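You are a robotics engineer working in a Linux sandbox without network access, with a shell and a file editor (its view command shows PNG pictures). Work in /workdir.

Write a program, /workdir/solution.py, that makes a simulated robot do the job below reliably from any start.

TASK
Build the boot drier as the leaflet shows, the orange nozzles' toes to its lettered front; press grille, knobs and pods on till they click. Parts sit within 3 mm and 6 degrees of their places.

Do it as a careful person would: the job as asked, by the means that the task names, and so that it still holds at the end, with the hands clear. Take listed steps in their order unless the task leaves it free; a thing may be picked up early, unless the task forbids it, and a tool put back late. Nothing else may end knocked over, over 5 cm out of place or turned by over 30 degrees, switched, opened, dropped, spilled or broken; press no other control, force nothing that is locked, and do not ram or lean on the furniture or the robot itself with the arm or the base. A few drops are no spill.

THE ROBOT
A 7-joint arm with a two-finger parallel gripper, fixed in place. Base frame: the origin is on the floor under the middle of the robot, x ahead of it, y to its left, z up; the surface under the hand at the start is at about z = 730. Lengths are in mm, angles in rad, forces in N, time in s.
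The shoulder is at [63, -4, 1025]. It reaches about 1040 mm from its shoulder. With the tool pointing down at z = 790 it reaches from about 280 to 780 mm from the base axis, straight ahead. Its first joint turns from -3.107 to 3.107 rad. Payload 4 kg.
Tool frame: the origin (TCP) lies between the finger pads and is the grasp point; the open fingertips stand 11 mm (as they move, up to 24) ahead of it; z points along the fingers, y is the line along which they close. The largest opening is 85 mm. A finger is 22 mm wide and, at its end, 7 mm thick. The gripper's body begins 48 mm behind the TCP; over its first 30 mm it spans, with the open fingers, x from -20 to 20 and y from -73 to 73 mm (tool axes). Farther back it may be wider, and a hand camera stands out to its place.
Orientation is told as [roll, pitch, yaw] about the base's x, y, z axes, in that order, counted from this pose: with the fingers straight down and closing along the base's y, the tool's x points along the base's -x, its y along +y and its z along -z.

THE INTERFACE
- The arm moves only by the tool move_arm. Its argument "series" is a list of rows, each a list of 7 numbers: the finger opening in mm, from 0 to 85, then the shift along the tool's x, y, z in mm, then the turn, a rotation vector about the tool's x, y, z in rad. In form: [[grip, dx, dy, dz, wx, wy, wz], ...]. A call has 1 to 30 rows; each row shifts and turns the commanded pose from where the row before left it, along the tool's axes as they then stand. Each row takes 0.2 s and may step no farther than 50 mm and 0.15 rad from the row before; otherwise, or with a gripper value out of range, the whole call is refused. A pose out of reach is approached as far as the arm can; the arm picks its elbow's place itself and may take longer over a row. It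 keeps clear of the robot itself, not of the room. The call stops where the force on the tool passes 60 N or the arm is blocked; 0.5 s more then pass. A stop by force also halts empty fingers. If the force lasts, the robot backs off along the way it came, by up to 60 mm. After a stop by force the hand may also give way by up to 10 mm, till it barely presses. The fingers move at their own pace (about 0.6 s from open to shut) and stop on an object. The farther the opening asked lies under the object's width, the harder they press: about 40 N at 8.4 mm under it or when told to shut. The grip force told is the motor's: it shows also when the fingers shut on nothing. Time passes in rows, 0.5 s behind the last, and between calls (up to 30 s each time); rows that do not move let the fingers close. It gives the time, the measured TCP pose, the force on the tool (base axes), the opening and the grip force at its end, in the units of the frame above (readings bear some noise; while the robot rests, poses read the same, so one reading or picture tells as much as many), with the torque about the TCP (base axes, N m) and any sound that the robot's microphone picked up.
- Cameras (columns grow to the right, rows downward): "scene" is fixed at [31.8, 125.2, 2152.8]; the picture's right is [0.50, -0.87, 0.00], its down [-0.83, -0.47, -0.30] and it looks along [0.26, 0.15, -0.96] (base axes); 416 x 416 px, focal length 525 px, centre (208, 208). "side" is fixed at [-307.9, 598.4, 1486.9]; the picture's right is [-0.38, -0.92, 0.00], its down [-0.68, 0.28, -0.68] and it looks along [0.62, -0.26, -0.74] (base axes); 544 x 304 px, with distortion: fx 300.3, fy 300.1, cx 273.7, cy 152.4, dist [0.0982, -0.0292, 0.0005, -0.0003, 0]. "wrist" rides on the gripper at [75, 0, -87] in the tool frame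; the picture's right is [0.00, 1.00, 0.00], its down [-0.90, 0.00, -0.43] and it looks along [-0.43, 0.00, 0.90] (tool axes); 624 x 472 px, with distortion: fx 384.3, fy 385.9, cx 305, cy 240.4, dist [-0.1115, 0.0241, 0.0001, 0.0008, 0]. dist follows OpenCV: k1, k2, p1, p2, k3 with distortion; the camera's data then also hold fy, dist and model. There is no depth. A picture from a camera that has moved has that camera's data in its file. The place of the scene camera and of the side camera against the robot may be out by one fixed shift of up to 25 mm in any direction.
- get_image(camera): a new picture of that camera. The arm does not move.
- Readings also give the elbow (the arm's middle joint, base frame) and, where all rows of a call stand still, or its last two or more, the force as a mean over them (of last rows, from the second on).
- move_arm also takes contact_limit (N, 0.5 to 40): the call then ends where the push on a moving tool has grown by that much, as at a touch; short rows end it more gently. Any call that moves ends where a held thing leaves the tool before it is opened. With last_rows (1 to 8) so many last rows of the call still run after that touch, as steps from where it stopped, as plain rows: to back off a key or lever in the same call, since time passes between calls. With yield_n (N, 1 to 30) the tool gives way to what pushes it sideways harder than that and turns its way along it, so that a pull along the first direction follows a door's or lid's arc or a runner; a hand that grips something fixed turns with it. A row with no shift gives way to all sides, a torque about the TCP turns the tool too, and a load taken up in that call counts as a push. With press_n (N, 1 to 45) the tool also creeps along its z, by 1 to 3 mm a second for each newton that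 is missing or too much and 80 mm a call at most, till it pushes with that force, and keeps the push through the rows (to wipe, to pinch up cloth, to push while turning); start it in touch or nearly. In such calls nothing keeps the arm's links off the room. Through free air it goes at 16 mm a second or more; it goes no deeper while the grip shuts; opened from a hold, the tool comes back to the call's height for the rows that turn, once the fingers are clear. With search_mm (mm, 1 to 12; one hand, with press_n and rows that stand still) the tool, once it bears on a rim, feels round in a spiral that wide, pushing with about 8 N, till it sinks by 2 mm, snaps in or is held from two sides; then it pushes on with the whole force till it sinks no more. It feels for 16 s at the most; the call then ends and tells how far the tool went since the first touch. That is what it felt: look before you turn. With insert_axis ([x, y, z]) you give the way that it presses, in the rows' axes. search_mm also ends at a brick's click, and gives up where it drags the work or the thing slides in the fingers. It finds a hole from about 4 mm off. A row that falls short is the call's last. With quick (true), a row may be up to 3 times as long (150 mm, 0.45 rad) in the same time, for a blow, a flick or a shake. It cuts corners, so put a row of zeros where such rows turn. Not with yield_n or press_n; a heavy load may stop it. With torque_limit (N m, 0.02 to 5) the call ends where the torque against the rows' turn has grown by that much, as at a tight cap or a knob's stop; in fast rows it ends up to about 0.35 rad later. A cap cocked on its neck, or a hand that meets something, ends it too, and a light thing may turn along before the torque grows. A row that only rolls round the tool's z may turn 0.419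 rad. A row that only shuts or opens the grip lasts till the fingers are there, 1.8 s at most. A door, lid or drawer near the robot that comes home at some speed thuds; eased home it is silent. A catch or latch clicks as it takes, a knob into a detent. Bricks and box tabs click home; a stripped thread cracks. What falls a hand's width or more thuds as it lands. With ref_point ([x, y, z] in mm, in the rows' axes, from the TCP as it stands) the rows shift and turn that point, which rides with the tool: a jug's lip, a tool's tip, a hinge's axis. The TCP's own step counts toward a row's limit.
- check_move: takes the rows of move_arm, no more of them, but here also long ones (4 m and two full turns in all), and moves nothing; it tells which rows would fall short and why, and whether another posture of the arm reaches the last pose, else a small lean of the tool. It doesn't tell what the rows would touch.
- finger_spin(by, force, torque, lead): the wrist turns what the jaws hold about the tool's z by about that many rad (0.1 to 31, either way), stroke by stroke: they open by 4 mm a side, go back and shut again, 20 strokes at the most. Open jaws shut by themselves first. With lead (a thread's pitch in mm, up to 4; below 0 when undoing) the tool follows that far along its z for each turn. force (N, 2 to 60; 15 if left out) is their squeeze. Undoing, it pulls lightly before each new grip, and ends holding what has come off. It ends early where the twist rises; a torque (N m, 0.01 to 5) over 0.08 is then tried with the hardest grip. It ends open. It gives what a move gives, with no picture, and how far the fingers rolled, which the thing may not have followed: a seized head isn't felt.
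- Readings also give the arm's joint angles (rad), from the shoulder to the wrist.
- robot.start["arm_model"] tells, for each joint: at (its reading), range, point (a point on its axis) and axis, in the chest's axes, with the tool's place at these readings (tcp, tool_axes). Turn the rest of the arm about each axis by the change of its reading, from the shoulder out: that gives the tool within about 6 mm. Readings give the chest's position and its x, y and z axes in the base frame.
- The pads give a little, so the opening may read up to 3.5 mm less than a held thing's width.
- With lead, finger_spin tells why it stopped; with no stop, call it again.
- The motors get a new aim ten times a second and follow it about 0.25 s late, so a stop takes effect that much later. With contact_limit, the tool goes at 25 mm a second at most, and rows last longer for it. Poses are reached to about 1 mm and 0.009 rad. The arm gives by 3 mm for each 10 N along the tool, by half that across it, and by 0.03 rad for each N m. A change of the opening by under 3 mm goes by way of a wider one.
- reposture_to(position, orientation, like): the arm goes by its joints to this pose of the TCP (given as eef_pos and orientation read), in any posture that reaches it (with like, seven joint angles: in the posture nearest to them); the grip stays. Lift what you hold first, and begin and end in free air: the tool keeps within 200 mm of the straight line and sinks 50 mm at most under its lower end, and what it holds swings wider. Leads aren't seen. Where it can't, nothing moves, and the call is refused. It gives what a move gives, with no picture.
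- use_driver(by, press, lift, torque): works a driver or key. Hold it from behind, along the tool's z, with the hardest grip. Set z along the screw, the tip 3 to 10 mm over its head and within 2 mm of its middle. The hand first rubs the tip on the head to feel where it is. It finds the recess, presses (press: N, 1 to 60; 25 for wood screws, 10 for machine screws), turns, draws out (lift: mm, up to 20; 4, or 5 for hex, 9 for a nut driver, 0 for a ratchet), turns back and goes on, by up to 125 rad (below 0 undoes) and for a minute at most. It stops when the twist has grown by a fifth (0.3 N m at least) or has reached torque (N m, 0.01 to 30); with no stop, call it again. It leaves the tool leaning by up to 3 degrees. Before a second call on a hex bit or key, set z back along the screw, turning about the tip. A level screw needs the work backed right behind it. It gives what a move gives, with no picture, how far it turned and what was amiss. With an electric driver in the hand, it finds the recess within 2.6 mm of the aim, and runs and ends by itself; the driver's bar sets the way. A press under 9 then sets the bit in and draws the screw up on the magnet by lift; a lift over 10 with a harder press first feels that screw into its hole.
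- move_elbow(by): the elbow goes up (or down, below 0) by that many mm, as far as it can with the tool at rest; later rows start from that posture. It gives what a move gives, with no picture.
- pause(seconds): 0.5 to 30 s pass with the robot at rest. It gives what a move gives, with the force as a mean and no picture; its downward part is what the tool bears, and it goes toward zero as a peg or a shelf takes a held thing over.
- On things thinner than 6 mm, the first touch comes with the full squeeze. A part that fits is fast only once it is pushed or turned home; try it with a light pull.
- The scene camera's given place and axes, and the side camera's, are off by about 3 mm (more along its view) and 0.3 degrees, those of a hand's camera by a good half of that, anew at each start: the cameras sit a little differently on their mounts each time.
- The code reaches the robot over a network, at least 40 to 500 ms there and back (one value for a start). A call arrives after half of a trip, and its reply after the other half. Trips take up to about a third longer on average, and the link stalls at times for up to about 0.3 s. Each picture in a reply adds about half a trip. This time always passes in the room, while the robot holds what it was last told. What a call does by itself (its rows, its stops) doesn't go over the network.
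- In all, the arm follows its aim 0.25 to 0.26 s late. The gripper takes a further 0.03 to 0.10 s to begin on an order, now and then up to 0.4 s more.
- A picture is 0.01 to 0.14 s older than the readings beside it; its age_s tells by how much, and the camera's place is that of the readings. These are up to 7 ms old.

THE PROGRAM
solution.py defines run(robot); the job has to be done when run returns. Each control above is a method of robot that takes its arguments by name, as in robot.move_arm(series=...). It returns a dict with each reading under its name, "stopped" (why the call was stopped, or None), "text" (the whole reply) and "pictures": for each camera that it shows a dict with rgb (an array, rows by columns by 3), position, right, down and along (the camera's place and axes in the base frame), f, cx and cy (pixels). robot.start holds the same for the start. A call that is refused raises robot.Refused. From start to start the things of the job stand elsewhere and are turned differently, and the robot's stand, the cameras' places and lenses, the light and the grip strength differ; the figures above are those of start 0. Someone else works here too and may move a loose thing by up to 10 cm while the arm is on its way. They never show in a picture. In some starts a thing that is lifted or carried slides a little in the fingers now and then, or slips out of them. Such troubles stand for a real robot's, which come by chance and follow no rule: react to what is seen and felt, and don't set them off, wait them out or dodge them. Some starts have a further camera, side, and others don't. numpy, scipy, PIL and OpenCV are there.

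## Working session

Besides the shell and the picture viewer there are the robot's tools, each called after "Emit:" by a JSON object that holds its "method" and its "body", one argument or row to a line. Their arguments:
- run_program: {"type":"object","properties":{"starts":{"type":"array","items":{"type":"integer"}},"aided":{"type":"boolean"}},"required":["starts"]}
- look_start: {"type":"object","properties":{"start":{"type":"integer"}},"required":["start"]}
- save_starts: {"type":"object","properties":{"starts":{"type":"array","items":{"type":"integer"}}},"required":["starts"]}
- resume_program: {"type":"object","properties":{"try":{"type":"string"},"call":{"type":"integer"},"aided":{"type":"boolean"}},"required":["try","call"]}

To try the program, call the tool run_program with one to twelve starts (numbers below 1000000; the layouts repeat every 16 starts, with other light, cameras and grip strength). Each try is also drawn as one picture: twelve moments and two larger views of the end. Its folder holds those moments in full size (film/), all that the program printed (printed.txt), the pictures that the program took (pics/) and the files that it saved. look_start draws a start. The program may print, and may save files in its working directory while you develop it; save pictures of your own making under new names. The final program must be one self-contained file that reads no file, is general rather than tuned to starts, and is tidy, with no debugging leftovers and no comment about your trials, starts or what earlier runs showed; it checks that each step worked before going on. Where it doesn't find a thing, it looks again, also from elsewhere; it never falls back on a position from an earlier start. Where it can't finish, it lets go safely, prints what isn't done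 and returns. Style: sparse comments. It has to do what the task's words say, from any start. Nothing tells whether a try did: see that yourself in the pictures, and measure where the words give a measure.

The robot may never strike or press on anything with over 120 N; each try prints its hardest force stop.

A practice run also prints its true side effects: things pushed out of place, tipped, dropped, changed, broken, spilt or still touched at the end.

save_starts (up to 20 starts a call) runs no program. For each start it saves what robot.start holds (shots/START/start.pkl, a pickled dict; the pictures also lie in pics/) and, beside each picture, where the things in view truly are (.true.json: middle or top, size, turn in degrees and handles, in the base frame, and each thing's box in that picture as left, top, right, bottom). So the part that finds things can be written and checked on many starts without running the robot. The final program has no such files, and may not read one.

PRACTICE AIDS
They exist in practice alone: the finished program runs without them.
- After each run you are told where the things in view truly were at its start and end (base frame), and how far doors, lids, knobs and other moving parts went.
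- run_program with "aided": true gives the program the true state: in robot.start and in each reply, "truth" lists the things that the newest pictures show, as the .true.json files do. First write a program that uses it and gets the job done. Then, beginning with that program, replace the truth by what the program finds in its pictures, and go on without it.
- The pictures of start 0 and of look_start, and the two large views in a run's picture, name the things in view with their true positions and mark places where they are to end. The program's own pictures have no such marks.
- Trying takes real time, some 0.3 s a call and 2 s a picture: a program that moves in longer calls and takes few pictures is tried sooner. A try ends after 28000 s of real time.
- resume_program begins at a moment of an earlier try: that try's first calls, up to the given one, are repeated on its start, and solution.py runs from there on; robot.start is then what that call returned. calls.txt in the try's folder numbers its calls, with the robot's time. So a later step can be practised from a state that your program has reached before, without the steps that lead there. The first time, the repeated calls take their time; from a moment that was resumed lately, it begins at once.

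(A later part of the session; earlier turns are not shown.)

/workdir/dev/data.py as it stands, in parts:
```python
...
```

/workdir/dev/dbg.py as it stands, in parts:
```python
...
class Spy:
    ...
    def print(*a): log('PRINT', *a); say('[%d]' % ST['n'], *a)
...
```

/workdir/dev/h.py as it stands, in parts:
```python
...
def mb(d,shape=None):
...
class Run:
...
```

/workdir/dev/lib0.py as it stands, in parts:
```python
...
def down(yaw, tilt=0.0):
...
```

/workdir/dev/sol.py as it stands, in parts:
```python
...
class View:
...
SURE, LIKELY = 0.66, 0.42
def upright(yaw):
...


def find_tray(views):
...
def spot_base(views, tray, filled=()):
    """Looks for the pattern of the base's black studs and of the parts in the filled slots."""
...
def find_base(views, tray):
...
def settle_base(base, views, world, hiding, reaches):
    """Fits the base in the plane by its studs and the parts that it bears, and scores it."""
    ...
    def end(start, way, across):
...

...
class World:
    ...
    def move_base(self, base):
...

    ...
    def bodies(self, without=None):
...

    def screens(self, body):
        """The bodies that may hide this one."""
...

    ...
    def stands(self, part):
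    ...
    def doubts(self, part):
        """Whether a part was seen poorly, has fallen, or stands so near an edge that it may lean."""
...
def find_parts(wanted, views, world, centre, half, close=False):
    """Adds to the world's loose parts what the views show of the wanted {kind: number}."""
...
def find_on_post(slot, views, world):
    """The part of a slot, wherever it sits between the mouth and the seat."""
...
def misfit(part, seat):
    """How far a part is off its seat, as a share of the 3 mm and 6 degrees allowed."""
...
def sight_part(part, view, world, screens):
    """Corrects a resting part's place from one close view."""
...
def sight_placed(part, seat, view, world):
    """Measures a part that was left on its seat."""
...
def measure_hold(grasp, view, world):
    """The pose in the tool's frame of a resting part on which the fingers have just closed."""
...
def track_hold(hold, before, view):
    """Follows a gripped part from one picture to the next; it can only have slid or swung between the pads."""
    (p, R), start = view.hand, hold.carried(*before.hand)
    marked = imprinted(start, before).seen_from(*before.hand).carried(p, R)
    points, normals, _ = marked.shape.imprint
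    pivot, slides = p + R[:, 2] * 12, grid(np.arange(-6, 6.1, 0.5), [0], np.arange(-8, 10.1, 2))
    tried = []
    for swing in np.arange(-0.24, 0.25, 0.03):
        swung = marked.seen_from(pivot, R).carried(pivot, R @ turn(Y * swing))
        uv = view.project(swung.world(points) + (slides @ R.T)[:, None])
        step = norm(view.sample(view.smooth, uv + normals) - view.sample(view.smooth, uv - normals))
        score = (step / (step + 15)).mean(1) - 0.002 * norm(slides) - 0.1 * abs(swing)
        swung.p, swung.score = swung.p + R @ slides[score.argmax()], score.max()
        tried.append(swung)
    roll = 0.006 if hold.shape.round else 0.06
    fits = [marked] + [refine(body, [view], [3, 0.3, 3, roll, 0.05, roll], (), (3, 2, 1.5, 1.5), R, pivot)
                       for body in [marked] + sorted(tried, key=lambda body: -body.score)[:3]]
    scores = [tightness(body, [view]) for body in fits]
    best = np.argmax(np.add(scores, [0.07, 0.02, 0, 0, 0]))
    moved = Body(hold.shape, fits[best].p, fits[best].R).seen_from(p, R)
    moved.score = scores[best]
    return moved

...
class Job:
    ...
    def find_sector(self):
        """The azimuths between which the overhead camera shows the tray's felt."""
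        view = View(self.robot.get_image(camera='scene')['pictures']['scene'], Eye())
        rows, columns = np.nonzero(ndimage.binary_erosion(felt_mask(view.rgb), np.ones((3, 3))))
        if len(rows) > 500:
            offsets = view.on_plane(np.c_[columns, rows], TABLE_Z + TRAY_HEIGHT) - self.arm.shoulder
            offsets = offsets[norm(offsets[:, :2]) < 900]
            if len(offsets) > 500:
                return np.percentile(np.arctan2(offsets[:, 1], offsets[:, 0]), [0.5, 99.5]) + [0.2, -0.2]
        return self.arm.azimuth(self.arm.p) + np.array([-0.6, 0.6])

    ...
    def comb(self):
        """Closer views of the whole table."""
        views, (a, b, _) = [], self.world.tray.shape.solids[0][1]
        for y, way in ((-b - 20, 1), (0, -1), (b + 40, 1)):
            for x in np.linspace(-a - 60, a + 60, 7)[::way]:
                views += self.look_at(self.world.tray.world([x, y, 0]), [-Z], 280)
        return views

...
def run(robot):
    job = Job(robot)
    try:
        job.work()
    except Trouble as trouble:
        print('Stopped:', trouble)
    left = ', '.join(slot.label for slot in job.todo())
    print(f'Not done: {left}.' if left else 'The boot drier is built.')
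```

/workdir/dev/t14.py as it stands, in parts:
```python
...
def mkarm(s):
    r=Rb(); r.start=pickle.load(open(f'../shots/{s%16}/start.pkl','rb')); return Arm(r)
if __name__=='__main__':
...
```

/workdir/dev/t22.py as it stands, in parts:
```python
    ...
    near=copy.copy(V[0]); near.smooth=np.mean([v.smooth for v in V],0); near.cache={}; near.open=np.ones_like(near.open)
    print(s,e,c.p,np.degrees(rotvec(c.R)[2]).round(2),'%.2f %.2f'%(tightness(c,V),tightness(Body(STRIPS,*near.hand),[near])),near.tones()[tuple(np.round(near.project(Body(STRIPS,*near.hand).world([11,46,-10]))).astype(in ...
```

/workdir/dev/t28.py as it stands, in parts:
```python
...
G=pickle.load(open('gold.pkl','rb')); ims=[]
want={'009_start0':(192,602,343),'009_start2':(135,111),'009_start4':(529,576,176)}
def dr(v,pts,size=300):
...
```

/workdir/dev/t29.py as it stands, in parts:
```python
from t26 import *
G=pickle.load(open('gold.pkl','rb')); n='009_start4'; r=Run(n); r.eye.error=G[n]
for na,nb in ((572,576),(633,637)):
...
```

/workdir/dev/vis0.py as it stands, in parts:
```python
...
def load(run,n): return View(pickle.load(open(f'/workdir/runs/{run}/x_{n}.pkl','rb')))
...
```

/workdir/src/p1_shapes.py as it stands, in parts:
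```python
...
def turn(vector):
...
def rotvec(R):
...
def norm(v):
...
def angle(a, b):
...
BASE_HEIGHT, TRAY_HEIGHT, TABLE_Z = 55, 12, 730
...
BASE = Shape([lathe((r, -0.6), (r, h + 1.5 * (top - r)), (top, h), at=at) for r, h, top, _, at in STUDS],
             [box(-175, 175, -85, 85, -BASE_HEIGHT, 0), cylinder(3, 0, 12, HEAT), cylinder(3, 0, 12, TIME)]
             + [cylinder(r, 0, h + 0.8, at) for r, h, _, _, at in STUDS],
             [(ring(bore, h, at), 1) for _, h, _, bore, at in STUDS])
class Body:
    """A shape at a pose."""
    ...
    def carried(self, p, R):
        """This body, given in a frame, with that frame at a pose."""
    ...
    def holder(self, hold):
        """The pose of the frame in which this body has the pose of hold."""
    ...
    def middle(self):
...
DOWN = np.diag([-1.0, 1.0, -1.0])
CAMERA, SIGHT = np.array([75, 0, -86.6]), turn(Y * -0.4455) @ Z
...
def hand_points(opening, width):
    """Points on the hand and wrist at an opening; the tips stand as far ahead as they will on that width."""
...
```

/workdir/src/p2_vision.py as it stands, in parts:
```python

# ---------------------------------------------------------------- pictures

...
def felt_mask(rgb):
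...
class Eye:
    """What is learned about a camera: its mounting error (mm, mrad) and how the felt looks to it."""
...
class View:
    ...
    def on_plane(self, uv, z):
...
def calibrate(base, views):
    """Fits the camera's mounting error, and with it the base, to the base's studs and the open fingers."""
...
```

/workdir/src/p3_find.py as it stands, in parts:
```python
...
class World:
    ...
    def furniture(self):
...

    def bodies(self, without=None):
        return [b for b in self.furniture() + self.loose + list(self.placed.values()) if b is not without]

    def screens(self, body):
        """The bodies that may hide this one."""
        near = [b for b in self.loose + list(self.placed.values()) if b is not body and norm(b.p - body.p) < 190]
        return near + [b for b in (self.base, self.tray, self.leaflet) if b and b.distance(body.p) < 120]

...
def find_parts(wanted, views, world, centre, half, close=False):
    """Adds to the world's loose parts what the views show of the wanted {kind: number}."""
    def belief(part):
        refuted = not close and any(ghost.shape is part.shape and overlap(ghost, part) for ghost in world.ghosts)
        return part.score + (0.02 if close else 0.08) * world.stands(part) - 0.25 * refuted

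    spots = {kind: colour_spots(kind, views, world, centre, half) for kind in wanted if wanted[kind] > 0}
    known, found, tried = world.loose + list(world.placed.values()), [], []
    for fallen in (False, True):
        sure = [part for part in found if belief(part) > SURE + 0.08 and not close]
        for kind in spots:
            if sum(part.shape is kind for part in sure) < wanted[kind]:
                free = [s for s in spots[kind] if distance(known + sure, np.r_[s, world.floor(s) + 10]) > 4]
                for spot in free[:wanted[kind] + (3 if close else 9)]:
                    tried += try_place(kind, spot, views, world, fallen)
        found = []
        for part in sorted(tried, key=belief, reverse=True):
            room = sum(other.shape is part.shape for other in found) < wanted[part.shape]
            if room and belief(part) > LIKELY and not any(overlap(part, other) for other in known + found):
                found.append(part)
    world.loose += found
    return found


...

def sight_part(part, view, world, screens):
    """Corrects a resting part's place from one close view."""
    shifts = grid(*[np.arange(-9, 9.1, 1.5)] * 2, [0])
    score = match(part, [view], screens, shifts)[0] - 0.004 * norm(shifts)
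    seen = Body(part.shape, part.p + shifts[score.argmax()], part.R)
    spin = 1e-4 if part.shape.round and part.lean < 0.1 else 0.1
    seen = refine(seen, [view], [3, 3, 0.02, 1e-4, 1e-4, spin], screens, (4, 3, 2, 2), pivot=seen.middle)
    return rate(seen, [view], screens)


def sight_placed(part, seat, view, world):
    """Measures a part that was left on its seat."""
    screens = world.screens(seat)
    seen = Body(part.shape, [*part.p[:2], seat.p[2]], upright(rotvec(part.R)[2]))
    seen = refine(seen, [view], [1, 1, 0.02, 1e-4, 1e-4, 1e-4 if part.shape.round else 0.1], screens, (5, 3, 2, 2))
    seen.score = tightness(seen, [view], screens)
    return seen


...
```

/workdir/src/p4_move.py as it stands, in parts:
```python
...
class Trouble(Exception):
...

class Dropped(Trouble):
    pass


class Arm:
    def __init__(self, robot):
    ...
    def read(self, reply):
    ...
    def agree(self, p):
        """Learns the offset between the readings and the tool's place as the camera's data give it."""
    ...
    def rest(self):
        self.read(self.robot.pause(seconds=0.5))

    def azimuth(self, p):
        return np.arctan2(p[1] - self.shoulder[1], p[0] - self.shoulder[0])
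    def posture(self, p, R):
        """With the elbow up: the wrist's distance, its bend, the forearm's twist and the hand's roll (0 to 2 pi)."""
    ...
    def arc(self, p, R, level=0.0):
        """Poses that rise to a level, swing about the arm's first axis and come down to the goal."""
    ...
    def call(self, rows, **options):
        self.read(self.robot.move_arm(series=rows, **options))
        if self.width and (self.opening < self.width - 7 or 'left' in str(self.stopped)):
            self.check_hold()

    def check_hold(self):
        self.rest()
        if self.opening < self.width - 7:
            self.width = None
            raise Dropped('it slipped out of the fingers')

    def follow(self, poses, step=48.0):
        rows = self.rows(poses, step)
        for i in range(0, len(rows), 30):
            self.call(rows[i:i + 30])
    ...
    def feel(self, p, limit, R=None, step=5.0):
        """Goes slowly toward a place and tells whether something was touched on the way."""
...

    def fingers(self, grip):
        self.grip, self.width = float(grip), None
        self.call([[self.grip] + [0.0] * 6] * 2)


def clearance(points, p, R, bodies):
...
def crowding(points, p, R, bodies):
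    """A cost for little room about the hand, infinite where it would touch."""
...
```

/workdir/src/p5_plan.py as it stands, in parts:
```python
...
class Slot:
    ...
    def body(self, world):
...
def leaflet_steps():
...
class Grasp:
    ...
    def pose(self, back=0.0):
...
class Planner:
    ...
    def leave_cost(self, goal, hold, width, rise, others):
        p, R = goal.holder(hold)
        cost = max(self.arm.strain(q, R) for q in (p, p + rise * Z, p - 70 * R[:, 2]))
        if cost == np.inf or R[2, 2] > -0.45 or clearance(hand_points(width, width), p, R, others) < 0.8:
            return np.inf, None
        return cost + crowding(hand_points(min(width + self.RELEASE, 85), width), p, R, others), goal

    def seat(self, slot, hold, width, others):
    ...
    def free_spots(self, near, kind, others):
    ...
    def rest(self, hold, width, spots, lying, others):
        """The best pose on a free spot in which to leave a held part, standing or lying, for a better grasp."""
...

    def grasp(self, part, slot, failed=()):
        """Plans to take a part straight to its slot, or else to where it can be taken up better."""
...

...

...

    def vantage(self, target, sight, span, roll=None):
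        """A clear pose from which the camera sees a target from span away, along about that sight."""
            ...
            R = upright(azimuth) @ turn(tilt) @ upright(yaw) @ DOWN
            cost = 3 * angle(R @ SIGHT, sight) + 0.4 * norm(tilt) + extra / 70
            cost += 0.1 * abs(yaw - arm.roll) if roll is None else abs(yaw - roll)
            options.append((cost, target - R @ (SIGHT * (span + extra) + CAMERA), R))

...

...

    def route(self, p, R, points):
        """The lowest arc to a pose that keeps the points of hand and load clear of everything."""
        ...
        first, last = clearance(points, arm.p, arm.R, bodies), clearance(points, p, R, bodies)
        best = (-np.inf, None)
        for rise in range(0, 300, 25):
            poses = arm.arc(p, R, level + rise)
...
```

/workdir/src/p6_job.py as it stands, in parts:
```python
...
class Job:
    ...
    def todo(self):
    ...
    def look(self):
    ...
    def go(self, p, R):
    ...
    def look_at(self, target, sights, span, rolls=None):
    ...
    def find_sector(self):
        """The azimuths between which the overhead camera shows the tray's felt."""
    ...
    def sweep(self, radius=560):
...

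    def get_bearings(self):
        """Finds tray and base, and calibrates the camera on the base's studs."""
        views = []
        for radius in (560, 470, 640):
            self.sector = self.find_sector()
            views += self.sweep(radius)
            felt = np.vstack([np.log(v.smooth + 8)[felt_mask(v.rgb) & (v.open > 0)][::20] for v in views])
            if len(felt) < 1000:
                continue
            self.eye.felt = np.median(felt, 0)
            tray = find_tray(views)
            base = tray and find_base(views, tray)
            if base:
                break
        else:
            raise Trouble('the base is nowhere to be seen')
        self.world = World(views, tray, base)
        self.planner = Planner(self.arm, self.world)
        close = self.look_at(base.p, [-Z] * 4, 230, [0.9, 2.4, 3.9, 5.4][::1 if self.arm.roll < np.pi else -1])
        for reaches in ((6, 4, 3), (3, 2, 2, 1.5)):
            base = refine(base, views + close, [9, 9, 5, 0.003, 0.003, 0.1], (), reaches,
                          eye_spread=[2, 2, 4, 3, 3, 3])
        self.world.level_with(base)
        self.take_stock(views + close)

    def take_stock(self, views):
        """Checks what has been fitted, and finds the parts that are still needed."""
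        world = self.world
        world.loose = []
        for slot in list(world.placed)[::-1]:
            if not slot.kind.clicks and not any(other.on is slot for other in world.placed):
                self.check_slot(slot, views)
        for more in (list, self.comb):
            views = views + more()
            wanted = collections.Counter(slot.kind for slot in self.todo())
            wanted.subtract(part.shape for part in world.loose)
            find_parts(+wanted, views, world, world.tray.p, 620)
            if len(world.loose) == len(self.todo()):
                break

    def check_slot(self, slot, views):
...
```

```bash
cd /workdir && python - <<'E'
p='src/p4_move.py'; s=open(p).read()
s=s.replace('''class Dropped(Trouble):
    pass


''','')
s=s.replace('''        self.read(self.robot.move_arm(series=rows, **options))
        if self.width and (self.opening < self.width - 7 or 'left' in str(self.stopped)):
            self.check_hold()

    def check_hold(self):
        self.rest()
        if self.opening < self.width - 7:
            self.width = None
            raise Dropped('it slipped out of the fingers')
''','''        try:
            self.read(self.robot.move_arm(series=rows, **options))
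        except self.robot.Refused as refusal:
            raise Trouble(refusal)
        if self.width and 'left the tool' in str(self.stopped):
            self.rest()
        self.check_hold()

    def check_hold(self):
        if self.width and self.opening < self.width - 7:
            self.width = None
            raise Trouble('it slipped out of the fingers')
''')
s=s.replace('''        self.read(self.robot.pause(seconds=0.5))
''','''        self.read(self.robot.pause(seconds=0.5))
        self.check_hold()
''')
open(p,'w').write(s)

p='src/p5_plan.py'; s=open(p).read()
s=s.replace('''        return cost + crowding(hand_points(min(width + self.RELEASE, 85), width), p, R, others), goal
''','''        points = hand_points(min(width + self.RELEASE, 85), width)
        if any(clearance(points, p - back * R[:, 2], R, others) < 3 for back in (35, 70)):
            return np.inf, None
        return cost + crowding(points, p, R, others), goal
''')
i=s.index("        best = (-np.inf, None)\n        for rise")
s=s[:i]+'''        tried = []
        for rise in range(0, 300, 25):
            poses = arm.arc(p, R, level + rise)
            run = np.cumsum([norm(a[0] - b[0]) + 60 * norm(rotvec(a[1].T @ b[1]))
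                             for a, b in zip([(arm.p, arm.R)] + poses, poses)])
            wanted = np.minimum(20, np.minimum(first + 0.2 * run, last + 0.2 * (run[-1] - run)) - 2)
            room = np.array([clearance(points, *pose, bodies) for pose in poses])
            if (room > wanted).all():
                return poses
            if (room > np.minimum(wanted, 0)).all():
                tried.append((np.minimum(room - wanted, 0).sum(), poses))
        if not tried:
            raise Trouble('there is no clear way')
        return max(tried, key=lambda way: way[0])[1]
'''
open(p,'w').write(s)

p='src/p6_job.py'; s=open(p).read()
i=s.index('    def get_bearings')
s=s[:i]+'''    def get_bearings(self):
        """Finds tray and base, calibrates the camera on them and finds the parts."""
        views = []
        for radius in (560, 470, 640):
            self.sector = self.find_sector()
            views += self.sweep(radius)
            felt = np.vstack([np.log(v.smooth + 8)[felt_mask(v.rgb) & (v.open > 0)][::20] for v in views])
            if len(felt) < 1000:
                continue
            self.eye.felt = np.median(felt, 0)
            tray = find_tray(views)
            base = tray and find_base(views, tray)
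            if base:
                self.world = World(views, tray, calibrate(base, views))
                self.planner = Planner(self.arm, self.world)
                return self.take_stock(views)
        raise Trouble('the base is nowhere to be seen')

    def follow_base(self, views, hiding=()):
        """Keeps up with a nudged base; tells whether the views show it about where it was."""
        world = self.world
        before = settle_base(world.base, views, world, hiding, ()).score
        after = settle_base(world.base, views, world, hiding, (12, 8, 5, 3, 2) if before < 0.6 else ())
        if after.score > max(before + 0.12, 0.4):
            world.move_base(after)
        return max(before, after.score) > 0.33

    def regain_base(self, views):
        world = self.world
        if not self.follow_base(views):
            base = spot_base(views, world.tray, world.placed)
            base = base and settle_base(base, views, world, (), (8, 6, 4, 3, 2, 2))
            if not base or base.score < 0.33:
                raise Trouble('the base is nowhere to be seen')
            world.move_base(base)

    def take_stock(self, views):
        """Finds the parts that are still needed, combing the table if the views lack some."""
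        world = self.world
        for more in (list, self.comb):
            views = views + more()
            wanted = collections.Counter(slot.kind for slot in self.todo())
            wanted.subtract(part.shape for part in world.loose)
            find_parts(+wanted, views, world, world.tray.p, 620)
            if len(world.loose) >= len(self.todo()):
                break

    def survey(self):
        self.arm.grip = 85.0
        views = self.sweep()
        self.regain_base(views)
        self.world.loose = []
        for slot in self.uncovered():
            part = find_on_post(slot, views, self.world)
            if part.score < LIKELY or misfit(part, slot.body(self.world)) > 1:
                self.inspect(slot)
        self.take_stock(views)

    def uncovered(self):
        """The filled slots whose parts can still be taken off."""
        placed = self.world.placed
        return [slot for slot in placed if not slot.kind.clicks
                and not any(other.at == slot.at and other.mouth > slot.mouth - 1 and other is not slot
                            and self.steps.index(other) > self.steps.index(slot) for other in placed)]

    def close_views(self, part):
        axis = part.R[:, 2]
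        heading = np.arctan2(axis[1], axis[0]) if part.lean > 0.2 else self.arm.azimuth(part.p)
        sights = [upright(heading + a) @ turn(Y * 0.65) @ -Z for a in (0, np.pi / 2, np.pi)]
        return self.look_at(part.middle, sights, 190)

    def inspect(self, slot):
        """Looks closely at a filled slot, and counts it as empty again unless its part sits well."""
        world = self.world
        views = self.close_views(slot.body(world))
        part = find_on_post(slot, views, world)
        if not views or (part.score > LIKELY and misfit(part, slot.body(world)) < 0.8):
            return True
        del world.placed[slot]
        if part.score > LIKELY:
            part.examined = True
            world.loose.append(part)
        return False

    def examine(self, part):
        """Looks closely at a loose part."""
        world, views = self.world, self.close_views(part)
        if views:
            world.loose.remove(part)
            found = find_parts({part.shape: 1}, views, world, part.middle, 70, close=True)
            if not found:
                world.ghosts.append(part)
                raise Trouble(f'the {part.shape.name} is not where it was')
            part = found[0]
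        part.examined = True
        return part

    # ---- handling

    def choose(self, slot):
        """Plans the grasp of the handiest loose part for a slot."""
        world, best = self.world, (np.inf, None, None)
        parts = [part for part in world.loose if part.shape is slot.kind]
        for part in sorted(parts, key=lambda part: (not world.stands(part), norm(part.p - world.base.p))):
            if best[0] < 9:
                break
            if world.doubts(part) and not part.examined:
                part = self.examine(part)
            best = min(best, (*self.planner.grasp(part, slot, self.failed), part), key=lambda plan: plan[0])
        if best[1] is None:
            raise Trouble(f'no {slot.kind.name} is in reach')
        return best[1:]

    def pick(self, grasp, part):
        """Takes a part, unless a last look calls for a closer one first."""
        arm, world = self.arm, self.world
        arm.grip = grasp.opening
        self.go(*grasp.pose(grasp.back))
        seen = sight_part(grasp.part, self.look(), world.screens(part))
        if not part.examined and (seen.score < 0.5 or norm(seen.p - part.p) > 2.5):
            self.examine(part)
            return False
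        if seen.score < 0.3 or norm(seen.p - part.p) > 4:
            raise Trouble(f'the {part.shape.name} is not where it was')
        grasp.part = seen
        p, R = grasp.pose()
        self.failed.append((p, R))
        arm.follow([grasp.pose(grasp.back)] * 2)
        for back in (16, 6, 0):
            if arm.feel(p - back * R[:, 2], 5, R if back > 6 else None):
                raise Trouble('the fingers met something on the way')
        arm.fingers(0)
        if abs(arm.opening - grasp.width + 0.7) > 3:
            raise Trouble(f'the fingers missed the {part.shape.name}')
        self.held_view = self.look()
        self.hold, arm.width = measure_hold(grasp, self.held_view, world), arm.opening
        world.loose.remove(part)
        self.lift()
        return True

    def held(self):
        return self.hold.carried(self.arm.p, self.arm.R)

    def lift(self):
        """Raises the held part off its floor, or off the post that it is on."""
        part = self.held()
        seats = [(slot, slot.body(self.world)) for slot in self.todo() if slot.kind is part.shape]
        mouths = [seat.p[2] + slot.mouth - slot.seat for slot, seat in seats if norm((seat.p - part.p)[:2]) < 25]
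        rise = max(mouths) + Planner.HOVER - part.p[2] if mouths else 30
        if rise > 2 and self.arm.feel(self.arm.p + rise * Z, 10):
            raise Trouble(f'the {part.shape.name} is stuck')

    def track(self):
        """Measures anew how the held part sits in the fingers, and tells how far it has slid."""
        view, hold = self.look(), self.hold
        self.hold, self.held_view = track_hold(hold, self.held_view, view), view
        return norm(self.hold.p - hold.p)

    def hover(self, goal, height):
        p, R = goal.holder(self.hold)
        self.go(p + height * Z, R)
        return self.track()

    def lower(self, goal, height, limit=6.0, align=False):
        """Takes the held part's foot to a height above a goal; tells whether it touched something first."""
        R = goal.holder(self.hold)[1] if align else self.arm.R
        shift = goal.p + height * Z - R @ self.hold.p - self.arm.p
        shift[:2] *= max(0.4, 1 - 0.6 / (norm(shift[:2]) + 1e-6))  # a small error is mostly the arm's scatter
        return self.arm.feel(self.arm.p + shift, limit, R)

    def line_up(self, slot):
        """Brings the held part just above its slot, and returns the pose in which it is to end."""
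        world, kind = self.world, slot.kind
        for _ in range(4):
            hold = Body(kind, self.hold.p + Z * (0 if kind.clicks else 4), self.hold.R)  # loose fits may drop home
            goal = self.planner.seat(slot, hold, round(self.arm.width), world.bodies())[1]
            if goal is None:
                raise Trouble(f'the {kind.name} sits badly in the fingers')
            slid = self.hover(goal, slot.mouth - slot.seat + Planner.HOVER)
            if not self.follow_base([self.held_view], [self.held()]):
                self.regain_base(self.sweep())
            elif slid < 2 and norm(slot.body(world).p - goal.p) < 0.1:
                return goal
        raise Trouble(f'the {kind.name} could not be lined up')

    def push_home(self, slot, goal):
        """Lowers the held part onto its seat, feeling for the way where it bears on a rim."""
        arm, mouth = self.arm, slot.mouth - slot.seat
        ledges = [(mouth, -3)] if slot.shoulder is None else [(mouth, 58), (slot.shoulder - slot.seat, -3)]
        arm.heard = ''
        for ledge, stop in ledges:
            for above in (7, 4, 2):
                if self.lower(goal, ledge + above, align=above > 5):
                    break
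            self.lower(goal, stop)
            if self.held().p[2] - goal.p[2] > max(stop, 0) + 2.5 and 'snap' not in arm.heard:
                self.track()
                if self.held().p[2] - goal.p[2] > max(stop, 0) + 2.5:
                    arm.call([[arm.grip] + [0.0] * 6] * 2, press_n=10, search_mm=5, insert_axis=(-arm.R[2]).tolist())
                    arm.feel(arm.p - 3 * Z, 4)
                    self.lower(goal, stop)
            if self.held().p[2] - goal.p[2] > (ledge + stop) / 2 and 'snap' not in arm.heard:
                return False
        if slot.kind.clicks and 'snap' not in arm.heard:
            arm.feel(arm.p - 7 * Z, 20, step=2)
            if 'snap' not in arm.heard:
                return self.is_fast()
        return True

    def is_fast(self):
        """Tries the held part with a light pull."""
        arm = self.arm
        arm.feel(arm.p + 8 * Z, 3, step=2) if False else None
        while arm.force[2] > 2:
            arm.shift(arm.p + 2 * Z)
        return arm.feel(arm.p + 6 * Z, 4, step=1)

    def let_go(self):
        arm, part = self.arm, self.held()
        arm.fingers(min(arm.width + Planner.RELEASE + 2, 85))
        self.hold = None
        behind = max(0, -((part.world(part.shape.corners) - arm.p) @ arm.R[:, 2]).min())
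        arm.shift(arm.p - arm.R[:, 2] * (behind + 42))
        return part

    def insert(self, slot):
        world = self.world
        for _ in range(3):
            if self.push_home(slot, self.line_up(slot)):
                break
            self.lift()
            self.track()
        else:
            raise Trouble(f'the {slot.label} did not go home')
        part, seat = self.let_go(), slot.body(world)
        world.placed[slot] = seat
        part = sight_placed(part, seat, self.look(), world.screens(seat))
        if part.score > 0.5 and misfit(part, seat) < 0.55:
            world.placed[slot] = part
        elif not slot.kind.clicks and not self.inspect(slot):
            raise Trouble(f'the {slot.label} does not sit right')
        self.failed = []

    def put_down(self, goal):
        self.hover(goal, 25)
        self.lower(goal, 8, 4, align=True)
        self.lower(goal, -8, 4)
        if self.held().p[2] > goal.p[2] + 10:
            self.blocked.append(goal)
            raise Trouble('something is in the way')
        self.world.loose.append(self.let_go())

    def attempt(self, slot):
        grasp, part = self.choose(slot)
        if self.pick(grasp, part):
            self.insert(slot) if grasp.direct else self.put_down(grasp.goal)

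    def recover(self):
        """Gets the hand empty and clear."""
        arm, world = self.arm, self.world
        arm.rest()
        if arm.width:
            self.lift()
            others = world.bodies() + self.blocked
            spots = self.planner.free_spots(arm.p, self.hold.shape, others)
            for lying in (False, True):
                goal = self.planner.rest(self.hold, round(arm.width), spots, lying, others)[1]
                if goal:
                    return self.put_down(goal)
            self.set_down(spots[0][1])
        self.hold = None
        arm.fingers(min(arm.opening + 14, 85))
        arm.shift(arm.p - arm.R[:, 2] * 50)

    def work(self):
        self.get_bearings()
        rounds, upset = collections.Counter(), False
        while True:
            slot = next(iter(self.todo()), None)
            rounds[slot] += 1
            if rounds[slot] > 20:
                raise Trouble('too many setbacks')
            try:
                if upset:
                    self.recover()
                    self.survey()
                    upset = False
                elif slot:
                    self.attempt(slot)
                elif all([self.inspect(slot) for slot in self.uncovered()]):
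                    return
                else:
                    upset = True
            except Trouble as trouble:
                print(f'{slot.label if slot else "last look"}: {trouble}')
                upset = True
'''
open(p,'w').write(s)
E
```

```text
(no output)
```

```bash
cd /workdir && cat > src/p6_job.py <<'E'


# ---------------------------------------------------------------- the job

class Job:
    def __init__(self, robot):
        self.robot, self.arm, self.eye = robot, Arm(robot), Eye()
        self.steps, self.failed, self.blocked = leaflet_steps(), [], []
        self.world = self.planner = self.sector = None
        self.hold = self.held_view = None

    def todo(self):
        return [slot for slot in self.steps if self.world is None or slot not in self.world.placed]

    def uncovered(self):
        """The filled slots whose parts can still be taken off."""
        tops = {slot.at: slot for slot in self.steps if slot in self.world.placed}
        return [slot for slot in tops.values() if not slot.kind.clicks]

    def held(self):
        return self.hold.carried(self.arm.p, self.arm.R)

    def hand(self, opening):
        points = hand_points(round(opening), round(opening))
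        return np.vstack([points, self.hold.world(self.hold.shape.corners)]) if self.hold else points

    def go(self, p, R, grip=85.0):
        """Travels to a pose; empty fingers take the given opening as soon as there is room."""
        arm = self.arm
        if self.world is None:
            return arm.follow(arm.arc(p, R))
        if not self.hold and grip != arm.grip:
            rises = [rise for rise in range(0, 200, 15)
                     if clearance(self.hand(grip), arm.p + rise * Z, arm.R, self.world.parts()) > 8]
            if rises and rises[0]:
                self.go(arm.p + rises[0] * Z, arm.R, arm.grip)
            arm.grip = grip
        arm.follow(self.planner.route(p, R, self.hand(arm.width or arm.grip)))

    # ---- looking

    def look(self):
        self.arm.rest()
        view = View(self.robot.get_image(camera='wrist')['pictures']['wrist'], self.eye, self.arm.opening)
        self.arm.agree(view.hand[0])
        return view

    def look_from(self, poses):
        views = []
        for pose in filter(None, poses):
            self.go(*pose)
            views.append(self.look())
        return views

    def find_sector(self):
        """The azimuths between which the overhead camera shows the tray's felt."""
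        view = View(self.robot.get_image(camera='scene')['pictures']['scene'], Eye())
        rows, columns = np.nonzero(ndimage.binary_erosion(felt_mask(view.rgb), np.ones((3, 3))))
        if len(rows) > 500:
            offsets = view.on_plane(np.c_[columns, rows], TABLE_Z + TRAY_HEIGHT) - self.arm.shoulder
            offsets = offsets[norm(offsets[:, :2]) < 900]
            if len(offsets) > 500:
                return np.percentile(np.arctan2(offsets[:, 1], offsets[:, 0]), [0.5, 99.5]) + [0.2, -0.2]
        return self.arm.azimuth(self.arm.p) + np.array([-0.6, 0.6])

    def stations(self, radius=560):
        """Poses high over the table, there and back again with the camera on the other side."""
        azimuths = np.linspace(*self.sector, 5)
        stops = [(a, np.pi / 2) for a in azimuths] + [(a, 1.5 * np.pi) for a in azimuths[::-1]]
        return [((self.arm.shoulder + upright(azimuth) @ X * radius) * [1, 1, 0] + (TABLE_Z + 370) * Z,
                 upright(azimuth + yaw) @ turn(Y * 0.15) @ DOWN)
                for azimuth, yaw in (stops if self.arm.roll < np.pi else stops[::-1])]

    def comb(self):
        """Closer views of the whole table."""
        tray, (a, b, _) = self.world.tray, self.world.tray.shape.solids[0][1]
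        return self.look_from(self.planner.vantage(tray.world([x, y, 0]), -Z, 280)
                              for y, way in ((-b - 20, 1), (0, -1), (b + 40, 1))
                              for x in np.linspace(-a - 60, a + 60, 7)[::way])

    def close_views(self, part):
        axis = part.R[:, 2]
        heading = np.arctan2(axis[1], axis[0]) if part.lean > 0.2 else self.arm.azimuth(part.p)
        return self.look_from(self.planner.vantage(part.middle, upright(heading + a) @ turn(Y * 0.65) @ -Z, 190)
                              for a in (0, np.pi / 2, np.pi))

    def get_bearings(self):
        """Finds tray and base, calibrates the camera on them and finds the parts."""
        views = []
        for radius in (560, 470, 620):
            self.sector = self.find_sector()
            views += self.look_from(self.stations(radius))
            felt = np.vstack([np.log(v.smooth + 8)[felt_mask(v.rgb) & (v.open > 0)][::20] for v in views])
            if len(felt) < 1000:
                continue
            self.eye.felt = np.median(felt, 0)
            tray = find_tray(views)
            base = tray and find_base(views, tray)
            if base:
                self.world = World(views, tray, calibrate(base, views))
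                self.planner = Planner(self.arm, self.world)
                return self.take_stock(views)
        raise Trouble('the base is nowhere to be seen')

    def follow_base(self, views, hiding=()):
        """Keeps up with a nudged base; tells whether the views show it about where it was."""
        world = self.world
        before = settle_base(world.base, views, world, hiding, ()).score
        after = settle_base(world.base, views, world, hiding, (12, 8, 5, 3, 2) if before < 0.6 else ())
        if after.score > max(before + 0.12, 0.4):
            world.move_base(after)
        return max(before, after.score) > 0.33

    def regain_base(self):
        """Takes views of the whole table, and finds the base in them wherever it now stands."""
        world, views = self.world, self.look_from(self.stations())
        if not self.follow_base(views):
            base = spot_base(views, world.tray, world.placed)
            base = base and settle_base(base, views, world, (), (8, 6, 4, 3, 2, 2))
            if not base or base.score < 0.33:
                raise Trouble('the base is nowhere to be seen')
            world.move_base(base)
        return views

    def take_stock(self, views):
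        """Finds the parts that are still needed, combing the table if the views lack some."""
        world = self.world
        for more in (list, self.comb):
            views = views + more()
            wanted = collections.Counter(slot.kind for slot in self.todo())
            wanted.subtract(part.shape for part in world.loose)
            find_parts(+wanted, views, world, world.tray.p, 620)
            if len(world.loose) >= len(self.todo()):
                break

    def survey(self):
        """Looks anew at the base, at what is on its posts, and at the loose parts."""
        world, views, todo = self.world, self.regain_base(), self.todo()
        on_posts = [self.inspect(slot) for slot in self.uncovered() if not self.sits(slot, views, 1.0)]
        on_posts += [self.inspect(slot) for slot in todo
                     if slot.kind is todo[0].kind and find_on_post(slot, views, world).score > LIKELY]
        world.loose = [part for part in on_posts if part]
        self.take_stock(views)

    def sits(self, slot, views, limit):
        part = find_on_post(slot, views, self.world)
        return part.score > LIKELY and misfit(part, slot.body(self.world)) < limit

    def inspect(self, slot):
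        """Settles from close views whether a slot is filled; a part that sits amiss on it is loose, and returned."""
        world, seat = self.world, slot.body(self.world)
        world.placed[slot] = seat
        part = find_on_post(slot, self.close_views(seat), world)
        if part.score > LIKELY and misfit(part, seat) < 0.8 and not slot.kind.clicks:
            return None
        del world.placed[slot]
        if part.score > LIKELY:
            part.examined = True
            world.loose.append(part)
            return part

    def examine(self, part):
        """Looks closely at a loose part."""
        world, views = self.world, self.close_views(part)
        if views:
            world.loose.remove(part)
            found = find_parts({part.shape: 1}, views, world, part.middle, 70, close=True)
            if not found:
                world.ghosts.append(part)
                raise Trouble(f'the {part.shape.name} is not where it was')
            part = found[0]
        part.examined = True
        return part

    # ---- handling

    def choose(self, slot):
        """Plans the grasp of the handiest loose part for a slot."""
        world, best = self.world, (np.inf, None, None)
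        parts = [part for part in world.loose if part.shape is slot.kind]
        for part in sorted(parts, key=lambda part: (not self.post_of(part), not world.stands(part),
                                                    norm(part.p - world.base.p))):
            if world.doubts(part) and not part.examined:
                part = self.examine(part)
            best = min(best, (*self.planner.grasp(part, slot, self.failed), part), key=lambda plan: plan[0])
            if best[0] < 9 or self.post_of(part):
                break
        if best[1] is None:
            raise Trouble(f'no {slot.kind.name} is in reach')
        return best[1:]

    def post_of(self, part):
        """The empty slot that a part is on or over, if any."""
        return next((slot for slot in self.todo()
                     if slot.kind is part.shape and norm((slot.body(self.world).p - part.p)[:2]) < 20), None)

    def pick(self, grasp, part):
        """Takes a part, unless the last look at it calls for a closer one first."""
        arm, world, name = self.arm, self.world, part.shape.name
        self.go(*grasp.pose(grasp.back), grasp.opening)
        seen = sight_part(grasp.part, self.look(), world.screens(part))
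        if seen.score > 0.25 and not part.examined and (seen.score < 0.5 or norm(seen.p - part.p) > 2.5):
            self.examine(part)
            return False
        if seen.score < 0.25 or norm(seen.p - part.p) > 4:
            part.examined = False
            raise Trouble(f'the {name} is not where it was')
        grasp.part = seen
        p, R = grasp.pose()
        self.failed.append((p, R))
        arm.follow([grasp.pose(grasp.back)] * 2)
        for back in (16, 6, 0):
            if arm.feel(p - back * R[:, 2], 5, R if back > 6 else None):
                raise Trouble(f'the fingers met something on the way to the {name}')
        arm.fingers(0)
        if abs(arm.opening - grasp.width + 0.7) > 3:
            arm.fingers(grasp.opening)
            raise Trouble(f'the fingers missed the {name}')
        self.held_view = self.look()
        self.hold, arm.width = measure_hold(grasp, self.held_view, world), arm.opening
        world.loose.remove(part)
        if not self.lift():
            raise Trouble(f'the {name} is stuck')
        return True

    def lift(self):
        """Raises the held part off its floor or its post, if it comes."""
        part = self.held()
        slot = self.post_of(part)
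        rise = self.world.base.p[2] + slot.mouth + Planner.HOVER - part.p[2] if slot else 30
        return rise < 2 or not self.arm.feel(self.arm.p + rise * Z, 7)

    def track(self):
        """Measures anew how the held part sits in the fingers, and tells how far it has slid."""
        view, hold = self.look(), self.hold
        self.hold, self.held_view = track_hold(hold, self.held_view, view), view
        return norm(self.hold.p - hold.p)

    def hover(self, goal, height):
        p, R = goal.holder(self.hold)
        self.go(p + height * Z, R)
        return self.track()

    def lower(self, goal, height, limit=6.0, align=False):
        """Takes the held part's foot to a height above a goal; tells whether it touched something first."""
        R = goal.holder(self.hold)[1] if align else self.arm.R
        shift = goal.p + height * Z - R @ self.hold.p - self.arm.p
        shift[:2] *= max(0.4, 1 - 0.6 / (norm(shift[:2]) + 1e-6))  # a small error is mostly the arm's scatter
        return self.arm.feel(self.arm.p + shift, limit, R)

    def line_up(self, slot):
        """Brings the held part just above its slot, and returns the pose in which it is to end."""
        world, kind = self.world, slot.kind
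        for _ in range(4):
            hold = Body(kind, self.hold.p + Z * (0 if kind.clicks else 4), self.hold.R)  # loose fits may sink home
            goal = self.planner.seat(slot, hold, round(self.arm.width), world.bodies())[1]
            if goal is None:
                raise Trouble(f'the {kind.name} sits badly in the fingers')
            slid = self.hover(goal, slot.mouth - slot.seat + Planner.HOVER)
            if not self.follow_base([self.held_view], [self.held()]):
                self.regain_base()
                self.hover(Body(kind, slot.body(world).p, goal.R), slot.mouth - slot.seat + Planner.HOVER)
            if slid < 2 and norm(slot.body(world).p - goal.p) < 0.1:
                return goal
        raise Trouble(f'the {kind.name} could not be lined up')

    def push_home(self, slot, goal):
        """Lowers the held part onto its seat, feeling for the way where it bears on a rim."""
        def hangs(above):
            return 'snap' not in arm.heard and self.held().p[2] > goal.p[2] + above

        arm, mouth = self.arm, slot.mouth - slot.seat
        arm.heard = ''
        for ledge, stop in [(mouth, 0)] if slot.shoulder is None else [(mouth, 58), (slot.shoulder - slot.seat, 0)]:
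            for above in (7, 4, 2):
                if self.lower(goal, ledge + above, align=above > 5):
                    break
            self.lower(goal, stop or -3)
            if hangs(stop + 2.5):
                self.track()
            if hangs(stop + 2.5):
                arm.search()
                self.lower(goal, stop or -3)
            if hangs((ledge + stop) / 2):
                return False
        if slot.kind.clicks and 'snap' not in arm.heard:
            arm.feel(arm.p - 14 * Z, 16, step=2)
        return 'snap' in arm.heard or not slot.kind.clicks

    def let_go(self):
        arm, part = self.arm, self.held()
        arm.fingers(min(arm.width + Planner.RELEASE + 2, 85))
        self.hold = None
        behind = max(0, -((part.world(part.shape.corners) - arm.p) @ arm.R[:, 2]).min())
        arm.shift(arm.p - arm.R[:, 2] * (behind + 42))
        return part

    def insert(self, slot):
        """Fits the held part, lets go of it and checks how it sits."""
        world = self.world
        for _ in range(3):
            if self.push_home(slot, self.line_up(slot)) or not self.lift():
                break
            self.track()
        else:
            raise Trouble('it did not go home')
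        part = self.let_go()
        seat = world.placed[slot] = slot.body(world)
        part = sight_placed(part, seat, self.look(), world.screens(seat))
        if part.score > 0.5 and misfit(part, seat) < 0.55:
            world.placed[slot] = part
        elif not slot.kind.clicks and not self.inspect(slot) and slot not in world.placed:
            raise Trouble('it did not stay in its place')

    def put_down(self, goal):
        self.hover(goal, 25)
        self.lower(goal, 8, 4, align=True)
        self.lower(goal, -8, 4)
        if self.held().p[2] > goal.p[2] + 10:
            self.blocked.append(goal)
            raise Trouble('something is in the way')
        self.world.loose.append(self.let_go())

    def attempt(self, slot):
        grasp, part = self.choose(slot)
        if not self.pick(grasp, part):
            return
        if grasp.direct:
            self.insert(slot)
        else:
            self.put_down(grasp.goal)
        if slot in self.world.placed:
            self.failed = []

    def recover(self):
        """Gets the hand empty and clear."""
        arm, world = self.arm, self.world
        arm.rest()
        if not arm.width:
            self.hold = None
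            if clearance(self.hand(arm.opening), arm.p, arm.R, world.parts()) < 20 or arm.p[2] < world.base.p[2] + 40:
                arm.shift(arm.p - arm.R[:, 2] * 60)
        elif self.lift():
            self.track()
            self.put_down(self.planner.berth(self.hold, round(arm.width), world.bodies() + self.blocked))
        else:
            self.let_go()

    def work(self):
        self.get_bearings()
        rounds, upset = collections.Counter(), False
        while True:
            slot = next(iter(self.todo()), None)
            rounds[slot] += 1
            if rounds[slot] > 20:
                raise Trouble('too many setbacks')
            try:
                if slot and not upset:
                    self.attempt(slot)
                    continue
                if upset:
                    self.recover()
                self.survey()
                if not self.todo():
                    return
                upset = False
            except Trouble as trouble:
                print(f'{slot.label if slot else "last look"}: {trouble}')
                upset = True

    def withdraw(self):
        if self.world:
            self.recover()
            self.go(*self.stations()[0])


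def run(robot):
    job = Job(robot)
    for stage in (job.work, job.withdraw):
        try:
            stage()
        except Trouble as trouble:
            print('Stopped:', trouble)
    left = ', '.join(slot.label for slot in job.todo())
    print(f'Not done: {left}.' if left else 'The boot drier is built.')
E
python - <<'E'
p='/workdir/src/p4_move.py'; s=open(p).read()
s=s.replace('''    def fingers(self, grip):''','''    def search(self):
        """Feels round on a rim for the way down."""
        self.call([[self.grip] + [0.0] * 6] * 2, press_n=10, search_mm=5, insert_axis=(-self.R[2]).tolist())
        self.feel(self.p - 3 * Z, 4)

    def fingers(self, grip):''')
open(p,'w').write(s)
p='/workdir/src/p5_plan.py'; s=open(p).read()
s=s.replace('''    def grasp(self, part, slot''','''    def berth(self, hold, width, others):
        """A pose in which to be rid of a held part: standing, else lying, else turned as it is."""
        part = hold.carried(self.arm.p, self.arm.R)
        spots = self.free_spots(part.p, part.shape, others)
        if not spots:
            raise Trouble('there is no room to put it down')
        part.p = part.p + spots[0][1] - [*part.middle[:2], part.world(part.shape.corners)[:, 2].min()]
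        return self.rest(hold, width, spots, False, others)[1] or self.rest(hold, width, spots, True, others)[1] or part

    def grasp(self, part, slot''')
s=s.replace("def vantage(self, target, sight, span, roll=None):","def vantage(self, target, sight, span):")
s=s.replace('''            cost = 3 * angle(R @ SIGHT, sight) + 0.4 * norm(tilt) + extra / 70
            cost += 0.1 * abs(yaw - arm.roll) if roll is None else abs(yaw - roll)
''','''            cost = 3 * angle(R @ SIGHT, sight) + 0.4 * norm(tilt) + extra / 70 + 0.1 * abs(yaw - arm.roll)
''')
open(p,'w').write(s)
p='/workdir/src/p3_find.py'; s=open(p).read()
s=s.replace('''    def bodies(self, without=None):
        return [b for b in self.furniture() + self.loose + list(self.placed.values()) if b is not without]
''','''    def parts(self):
        return self.loose + list(self.placed.values())

    def bodies(self, without=None):
        return [body for body in self.furniture() + self.parts() if body is not without]
''')
s=s.replace("near = [b for b in self.loose + list(self.placed.values()) if b is not body","near = [b for b in self.parts() if b is not body")
s=s.replace("known, found, tried = world.loose + list(world.placed.values()), [], []","known, found, tried = world.parts(), [], []")
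s=s.replace("def sight_part(part, view, world, screens):","def sight_part(part, view, screens):")
s=s.replace('''def sight_placed(part, seat, view, world):
    """Measures a part that was left on its seat."""
    screens = world.screens(seat)
''','''def sight_placed(part, seat, view, screens):
    """Measures a part that was left on its seat."""
''')
open(p,'w').write(s)
E
cd dev; cat > t31.py <<'E'
from h import *
class Rb: pass
def mkarm(s):
    r=Rb(); r.start=pickle.load(open(f'../shots/{s%16}/start.pkl','rb')); return Arm(r)
def replay(r,n):
    x=r.by[n]
    if not hasattr(r,'w'):
        V=[r.view(y) for y in r.rec[:10]]; r.w=World(V,find_tray(V),mb(x['base'],BASE))
    w=r.w; w.base=mb(x['base'],BASE)
    steps=leaflet_steps(); w.loose=[mb(d) for d in x['loose']]; w.placed={s:mb(x['placed'][s.label]) for s in steps if s.label in x['placed']}
    arm=mkarm(int(r.dir.split('start')[-1])); arm.p,arm.R=x['hand']; arm.roll=arm.posture(arm.p,arm.R)[3]
    return w,arm,Planner(arm,w),steps
E
cat > t32.py <<'E'
from t31 import *
for name in ('009_start0','009_start4'):
    r=Run(name)
    for x in r.rec:
        if x['tag'].endswith('insert/hover'):
            w,arm,pl,steps=replay(r,x['n']); v=r.view(x); h=[mb(x['hold']).carried(*v.hand)]; t0=time.time()
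            b=settle_base(w.base,[v],w,h,()).score; t1=time.time()-t0; a=settle_base(w.base,[v],w,h,(12,8,5,3,2)); out=[]
            for d in ([1.2,0,0],[0,3,0],[-4,4,0],[60,30,0]):
                s=Body(BASE,w.base.p+d,w.base.R); f=settle_base(s,[v],w,h,(12,8,5,3,2)); out.append('%.2f>%.2f(%.1f)'%(settle_base(s,[v],w,h,()).score,f.score,norm(f.p-w.base.p)))
            print(name[-1],x['n'],x['slot'][:16].ljust(16),'%.2f %.2f'%(b,a.score),(a.p-w.base.p)[:2].round(1),*out,'%.2fs'%t1)
E
python t32.py
```

```text
0 57 blue knob        0.57 0.75 [ 0.5 -0.6] 0.52>0.75(0.8) 0.42>0.58(2.6) 0.34>0.68(0.4) 0.04>0.09(68.2) 0.02s
0 80 red knob         0.62 0.75 [-0.8 -0.1] 0.41>0.75(0.8) 0.42>0.75(0.8) 0.31>0.75(0.8) 0.06>0.05(69.3) 0.02s
0 142 red knob         0.59 0.76 [-0.8  0.1] 0.42>0.76(0.8) 0.43>0.76(0.8) 0.31>0.76(0.8) 0.05>0.05(68.0) 0.02s
0 169 filter           0.43 0.74 [ 0.9 -0.7] 0.58>0.74(1.1) 0.35>0.74(1.1) 0.24>0.74(1.1) 0.13>0.16(69.3) 0.02s
0 192 left pod         0.52 0.77 [-0.7  0.6] 0.42>0.77(0.9) 0.37>0.77(0.9) 0.32>0.77(0.9) 0.11>0.13(67.2) 0.04s
0 217 right pod        0.47 0.68 [1. 0.] 0.68>0.68(1.0) 0.40>0.68(1.0) 0.28>0.41(1.7) 0.12>0.15(67.6) 0.04s
0 241 grille           0.48 0.73 [ 0.6 -0.8] 0.51>0.73(1.0) 0.36>0.73(1.0) 0.28>0.37(2.4) 0.14>0.15(66.2) 0.03s
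0 269 rear left riser  0.48 0.59 [-0.9  1.3] 0.34>0.59(1.5) 0.25>0.59(1.6) 0.21>0.59(1.6) 0.14>0.15(63.5) 0.04s
0 294 rear right riser 0.64 0.66 [-0.   0.1] 0.49>0.66(0.1) 0.29>0.66(0.1) 0.23>0.66(0.2) 0.13>0.17(64.2) 0.05s
0 319 front left riser 0.62 0.63 [-0.3 -0.4] 0.40>0.63(0.4) 0.31>0.63(0.4) 0.24>0.63(0.4) 0.06>0.11(69.1) 0.08s
0 343 front right rise 0.49 0.61 [-0.8  0.2] 0.39>0.61(0.8) 0.31>0.61(0.8) 0.23>0.61(0.8) 0.11>0.16(71.9) 0.06s
0 368 rear left cup    0.52 0.64 [-0.8  0.7] 0.39>0.64(1.1) 0.25>0.64(1.1) 0.20>0.64(1.1) 0.15>0.17(63.8) 0.06s
0 402 rear right cup   0.53 0.62 [0.  0.4] 0.47>0.62(0.4) 0.29>0.62(0.4) 0.25>0.62(0.4) 0.15>0.16(63.8) 0.06s
0 432 front left cup   0.66 0.67 [-0.2 -0. ] 0.34>0.67(0.2) 0.32>0.68(0.2) 0.23>0.67(0.2) 0.17>0.21(67.4) 0.07s
0 462 front right cup  0.57 0.66 [-0.3 -0.2] 0.41>0.67(0.4) 0.33>0.66(0.4) 0.29>0.66(0.4) 0.15>0.15(68.3) 0.08s
0 496 left extension   0.53 0.55 [-0.5  0.2] 0.35>0.55(0.5) 0.27>0.55(0.6) 0.24>0.55(0.6) 0.16>0.17(64.9) 0.09s
0 554 right extension  0.52 0.58 [-0.4  0.3] 0.34>0.58(0.5) 0.27>0.58(0.5) 0.23>0.58(0.5) 0.14>0.15(67.0) 0.10s
0 579 left cone        0.62 0.62 [ 0.1 -0.1] 0.36>0.62(0.1) 0.33>0.62(0.1) 0.27>0.62(0.1) 0.14>0.16(62.1) 0.13s
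0 602 right cone       0.61 0.66 [-0.1  0.1] 0.37>0.66(0.1) 0.31>0.66(0.1) 0.28>0.66(0.2) 0.11>0.14(68.9) 0.14s
0 626 left boot        0.30 0.50 [-0.7 -1.4] 0.20>0.50(1.6) 0.21>0.50(1.6) 0.18>0.50(1.6) 0.13>0.14(71.6) 0.17s
0 650 right boot       0.30 0.48 [-1.6 -0.5] 0.21>0.48(1.7) 0.21>0.48(1.7) 0.17>0.48(1.7) 0.13>0.16(71.5) 0.17s
4 57 blue knob        0.72 0.80 [ 0.2 -0.3] 0.51>0.80(0.4) 0.43>0.80(0.4) 0.33>0.78(0.2) 0.05>0.10(66.8) 0.02s
4 81 red knob         0.69 0.74 [-0.4 -0. ] 0.47>0.74(0.4) 0.43>0.74(0.4) 0.32>0.74(0.4) 0.05>0.05(68.7) 0.03s
4 152 filter           0.66 0.77 [ 0.1 -0.6] 0.50>0.77(0.6) 0.37>0.77(0.6) 0.27>0.77(0.6) 0.15>0.16(68.5) 0.03s
4 176 left pod         0.67 0.77 [-0.6 -0.2] 0.46>0.77(0.7) 0.38>0.77(0.7) 0.31>0.77(0.7) 0.10>0.13(64.5) 0.04s
4 201 right pod        0.66 0.71 [ 0.2 -0.4] 0.57>0.71(0.5) 0.41>0.71(0.5) 0.30>0.46(2.7) 0.14>0.17(67.0) 0.04s
4 223 grille           0.60 0.64 [-0.4 -0.2] 0.46>0.64(0.4) 0.38>0.64(0.5) 0.24>0.64(0.5) 0.09>0.10(71.0) 0.03s
4 250 rear left riser  0.61 0.73 [-0.1  1.1] 0.39>0.73(1.1) 0.28>0.73(1.1) 0.20>0.73(1.1) 0.12>0.11(66.3) 0.04s
4 274 rear right riser 0.70 0.70 [0.  0.1] 0.43>0.70(0.1) 0.28>0.70(0.1) 0.21>0.70(0.1) 0.13>0.14(66.9) 0.04s
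4 298 front left riser 0.73 0.74 [0.1 0.1] 0.40>0.74(0.1) 0.35>0.74(0.1) 0.23>0.74(0.1) 0.09>0.12(67.9) 0.06s
4 321 front right rise 0.62 0.67 [0.6 0.7] 0.48>0.67(0.9) 0.31>0.67(0.9) 0.22>0.67(0.9) 0.14>0.17(72.0) 0.06s
4 344 rear left cup    0.66 0.77 [0.  0.9] 0.53>0.77(0.9) 0.26>0.77(0.9) 0.18>0.77(0.9) 0.13>0.13(63.6) 0.06s
4 375 rear right cup   0.59 0.68 [0.5 0.4] 0.49>0.68(0.6) 0.27>0.68(0.6) 0.23>0.68(0.6) 0.14>0.17(63.6) 0.07s
4 404 front left cup   0.72 0.75 [-0.3  0.1] 0.31>0.75(0.3) 0.35>0.75(0.3) 0.25>0.75(0.3) 0.19>0.23(66.2) 0.10s
4 432 front right cup  0.74 0.74 [-0.   0.2] 0.45>0.75(0.2) 0.30>0.74(0.2) 0.29>0.74(0.2) 0.14>0.15(68.7) 0.09s
4 458 left extension   0.58 0.62 [-0.4 -0. ] 0.31>0.62(0.4) 0.25>0.62(0.4) 0.19>0.62(0.4) 0.14>0.17(66.7) 0.12s
4 483 right extension  0.62 0.64 [0.3 0.4] 0.38>0.64(0.5) 0.25>0.64(0.5) 0.23>0.64(0.5) 0.15>0.16(67.6) 0.13s
4 507 left cone        0.76 0.77 [0.1 0.3] 0.37>0.76(0.3) 0.34>0.76(0.3) 0.27>0.76(0.3) 0.15>0.16(65.5) 0.15s
4 529 right cone       0.74 0.74 [0.  0.2] 0.44>0.74(0.2) 0.30>0.74(0.2) 0.27>0.74(0.2) 0.13>0.14(65.2) 0.16s
4 553 left boot        0.48 0.57 [-0.2 -0.5] 0.29>0.57(0.5) 0.20>0.57(0.5) 0.19>0.57(0.5) 0.13>0.15(69.4) 0.16s
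4 576 right boot       0.50 0.59 [-0.7  0.3] 0.25>0.59(0.7) 0.21>0.59(0.7) 0.18>0.59(0.7) 0.14>0.17(70.6) 0.19s
4 637 right boot       0.51 0.58 [-0.4 -0.3] 0.26>0.58(0.5) 0.21>0.58(0.5) 0.18>0.58(0.5) 0.15>0.17(69.9) 0.18s
```

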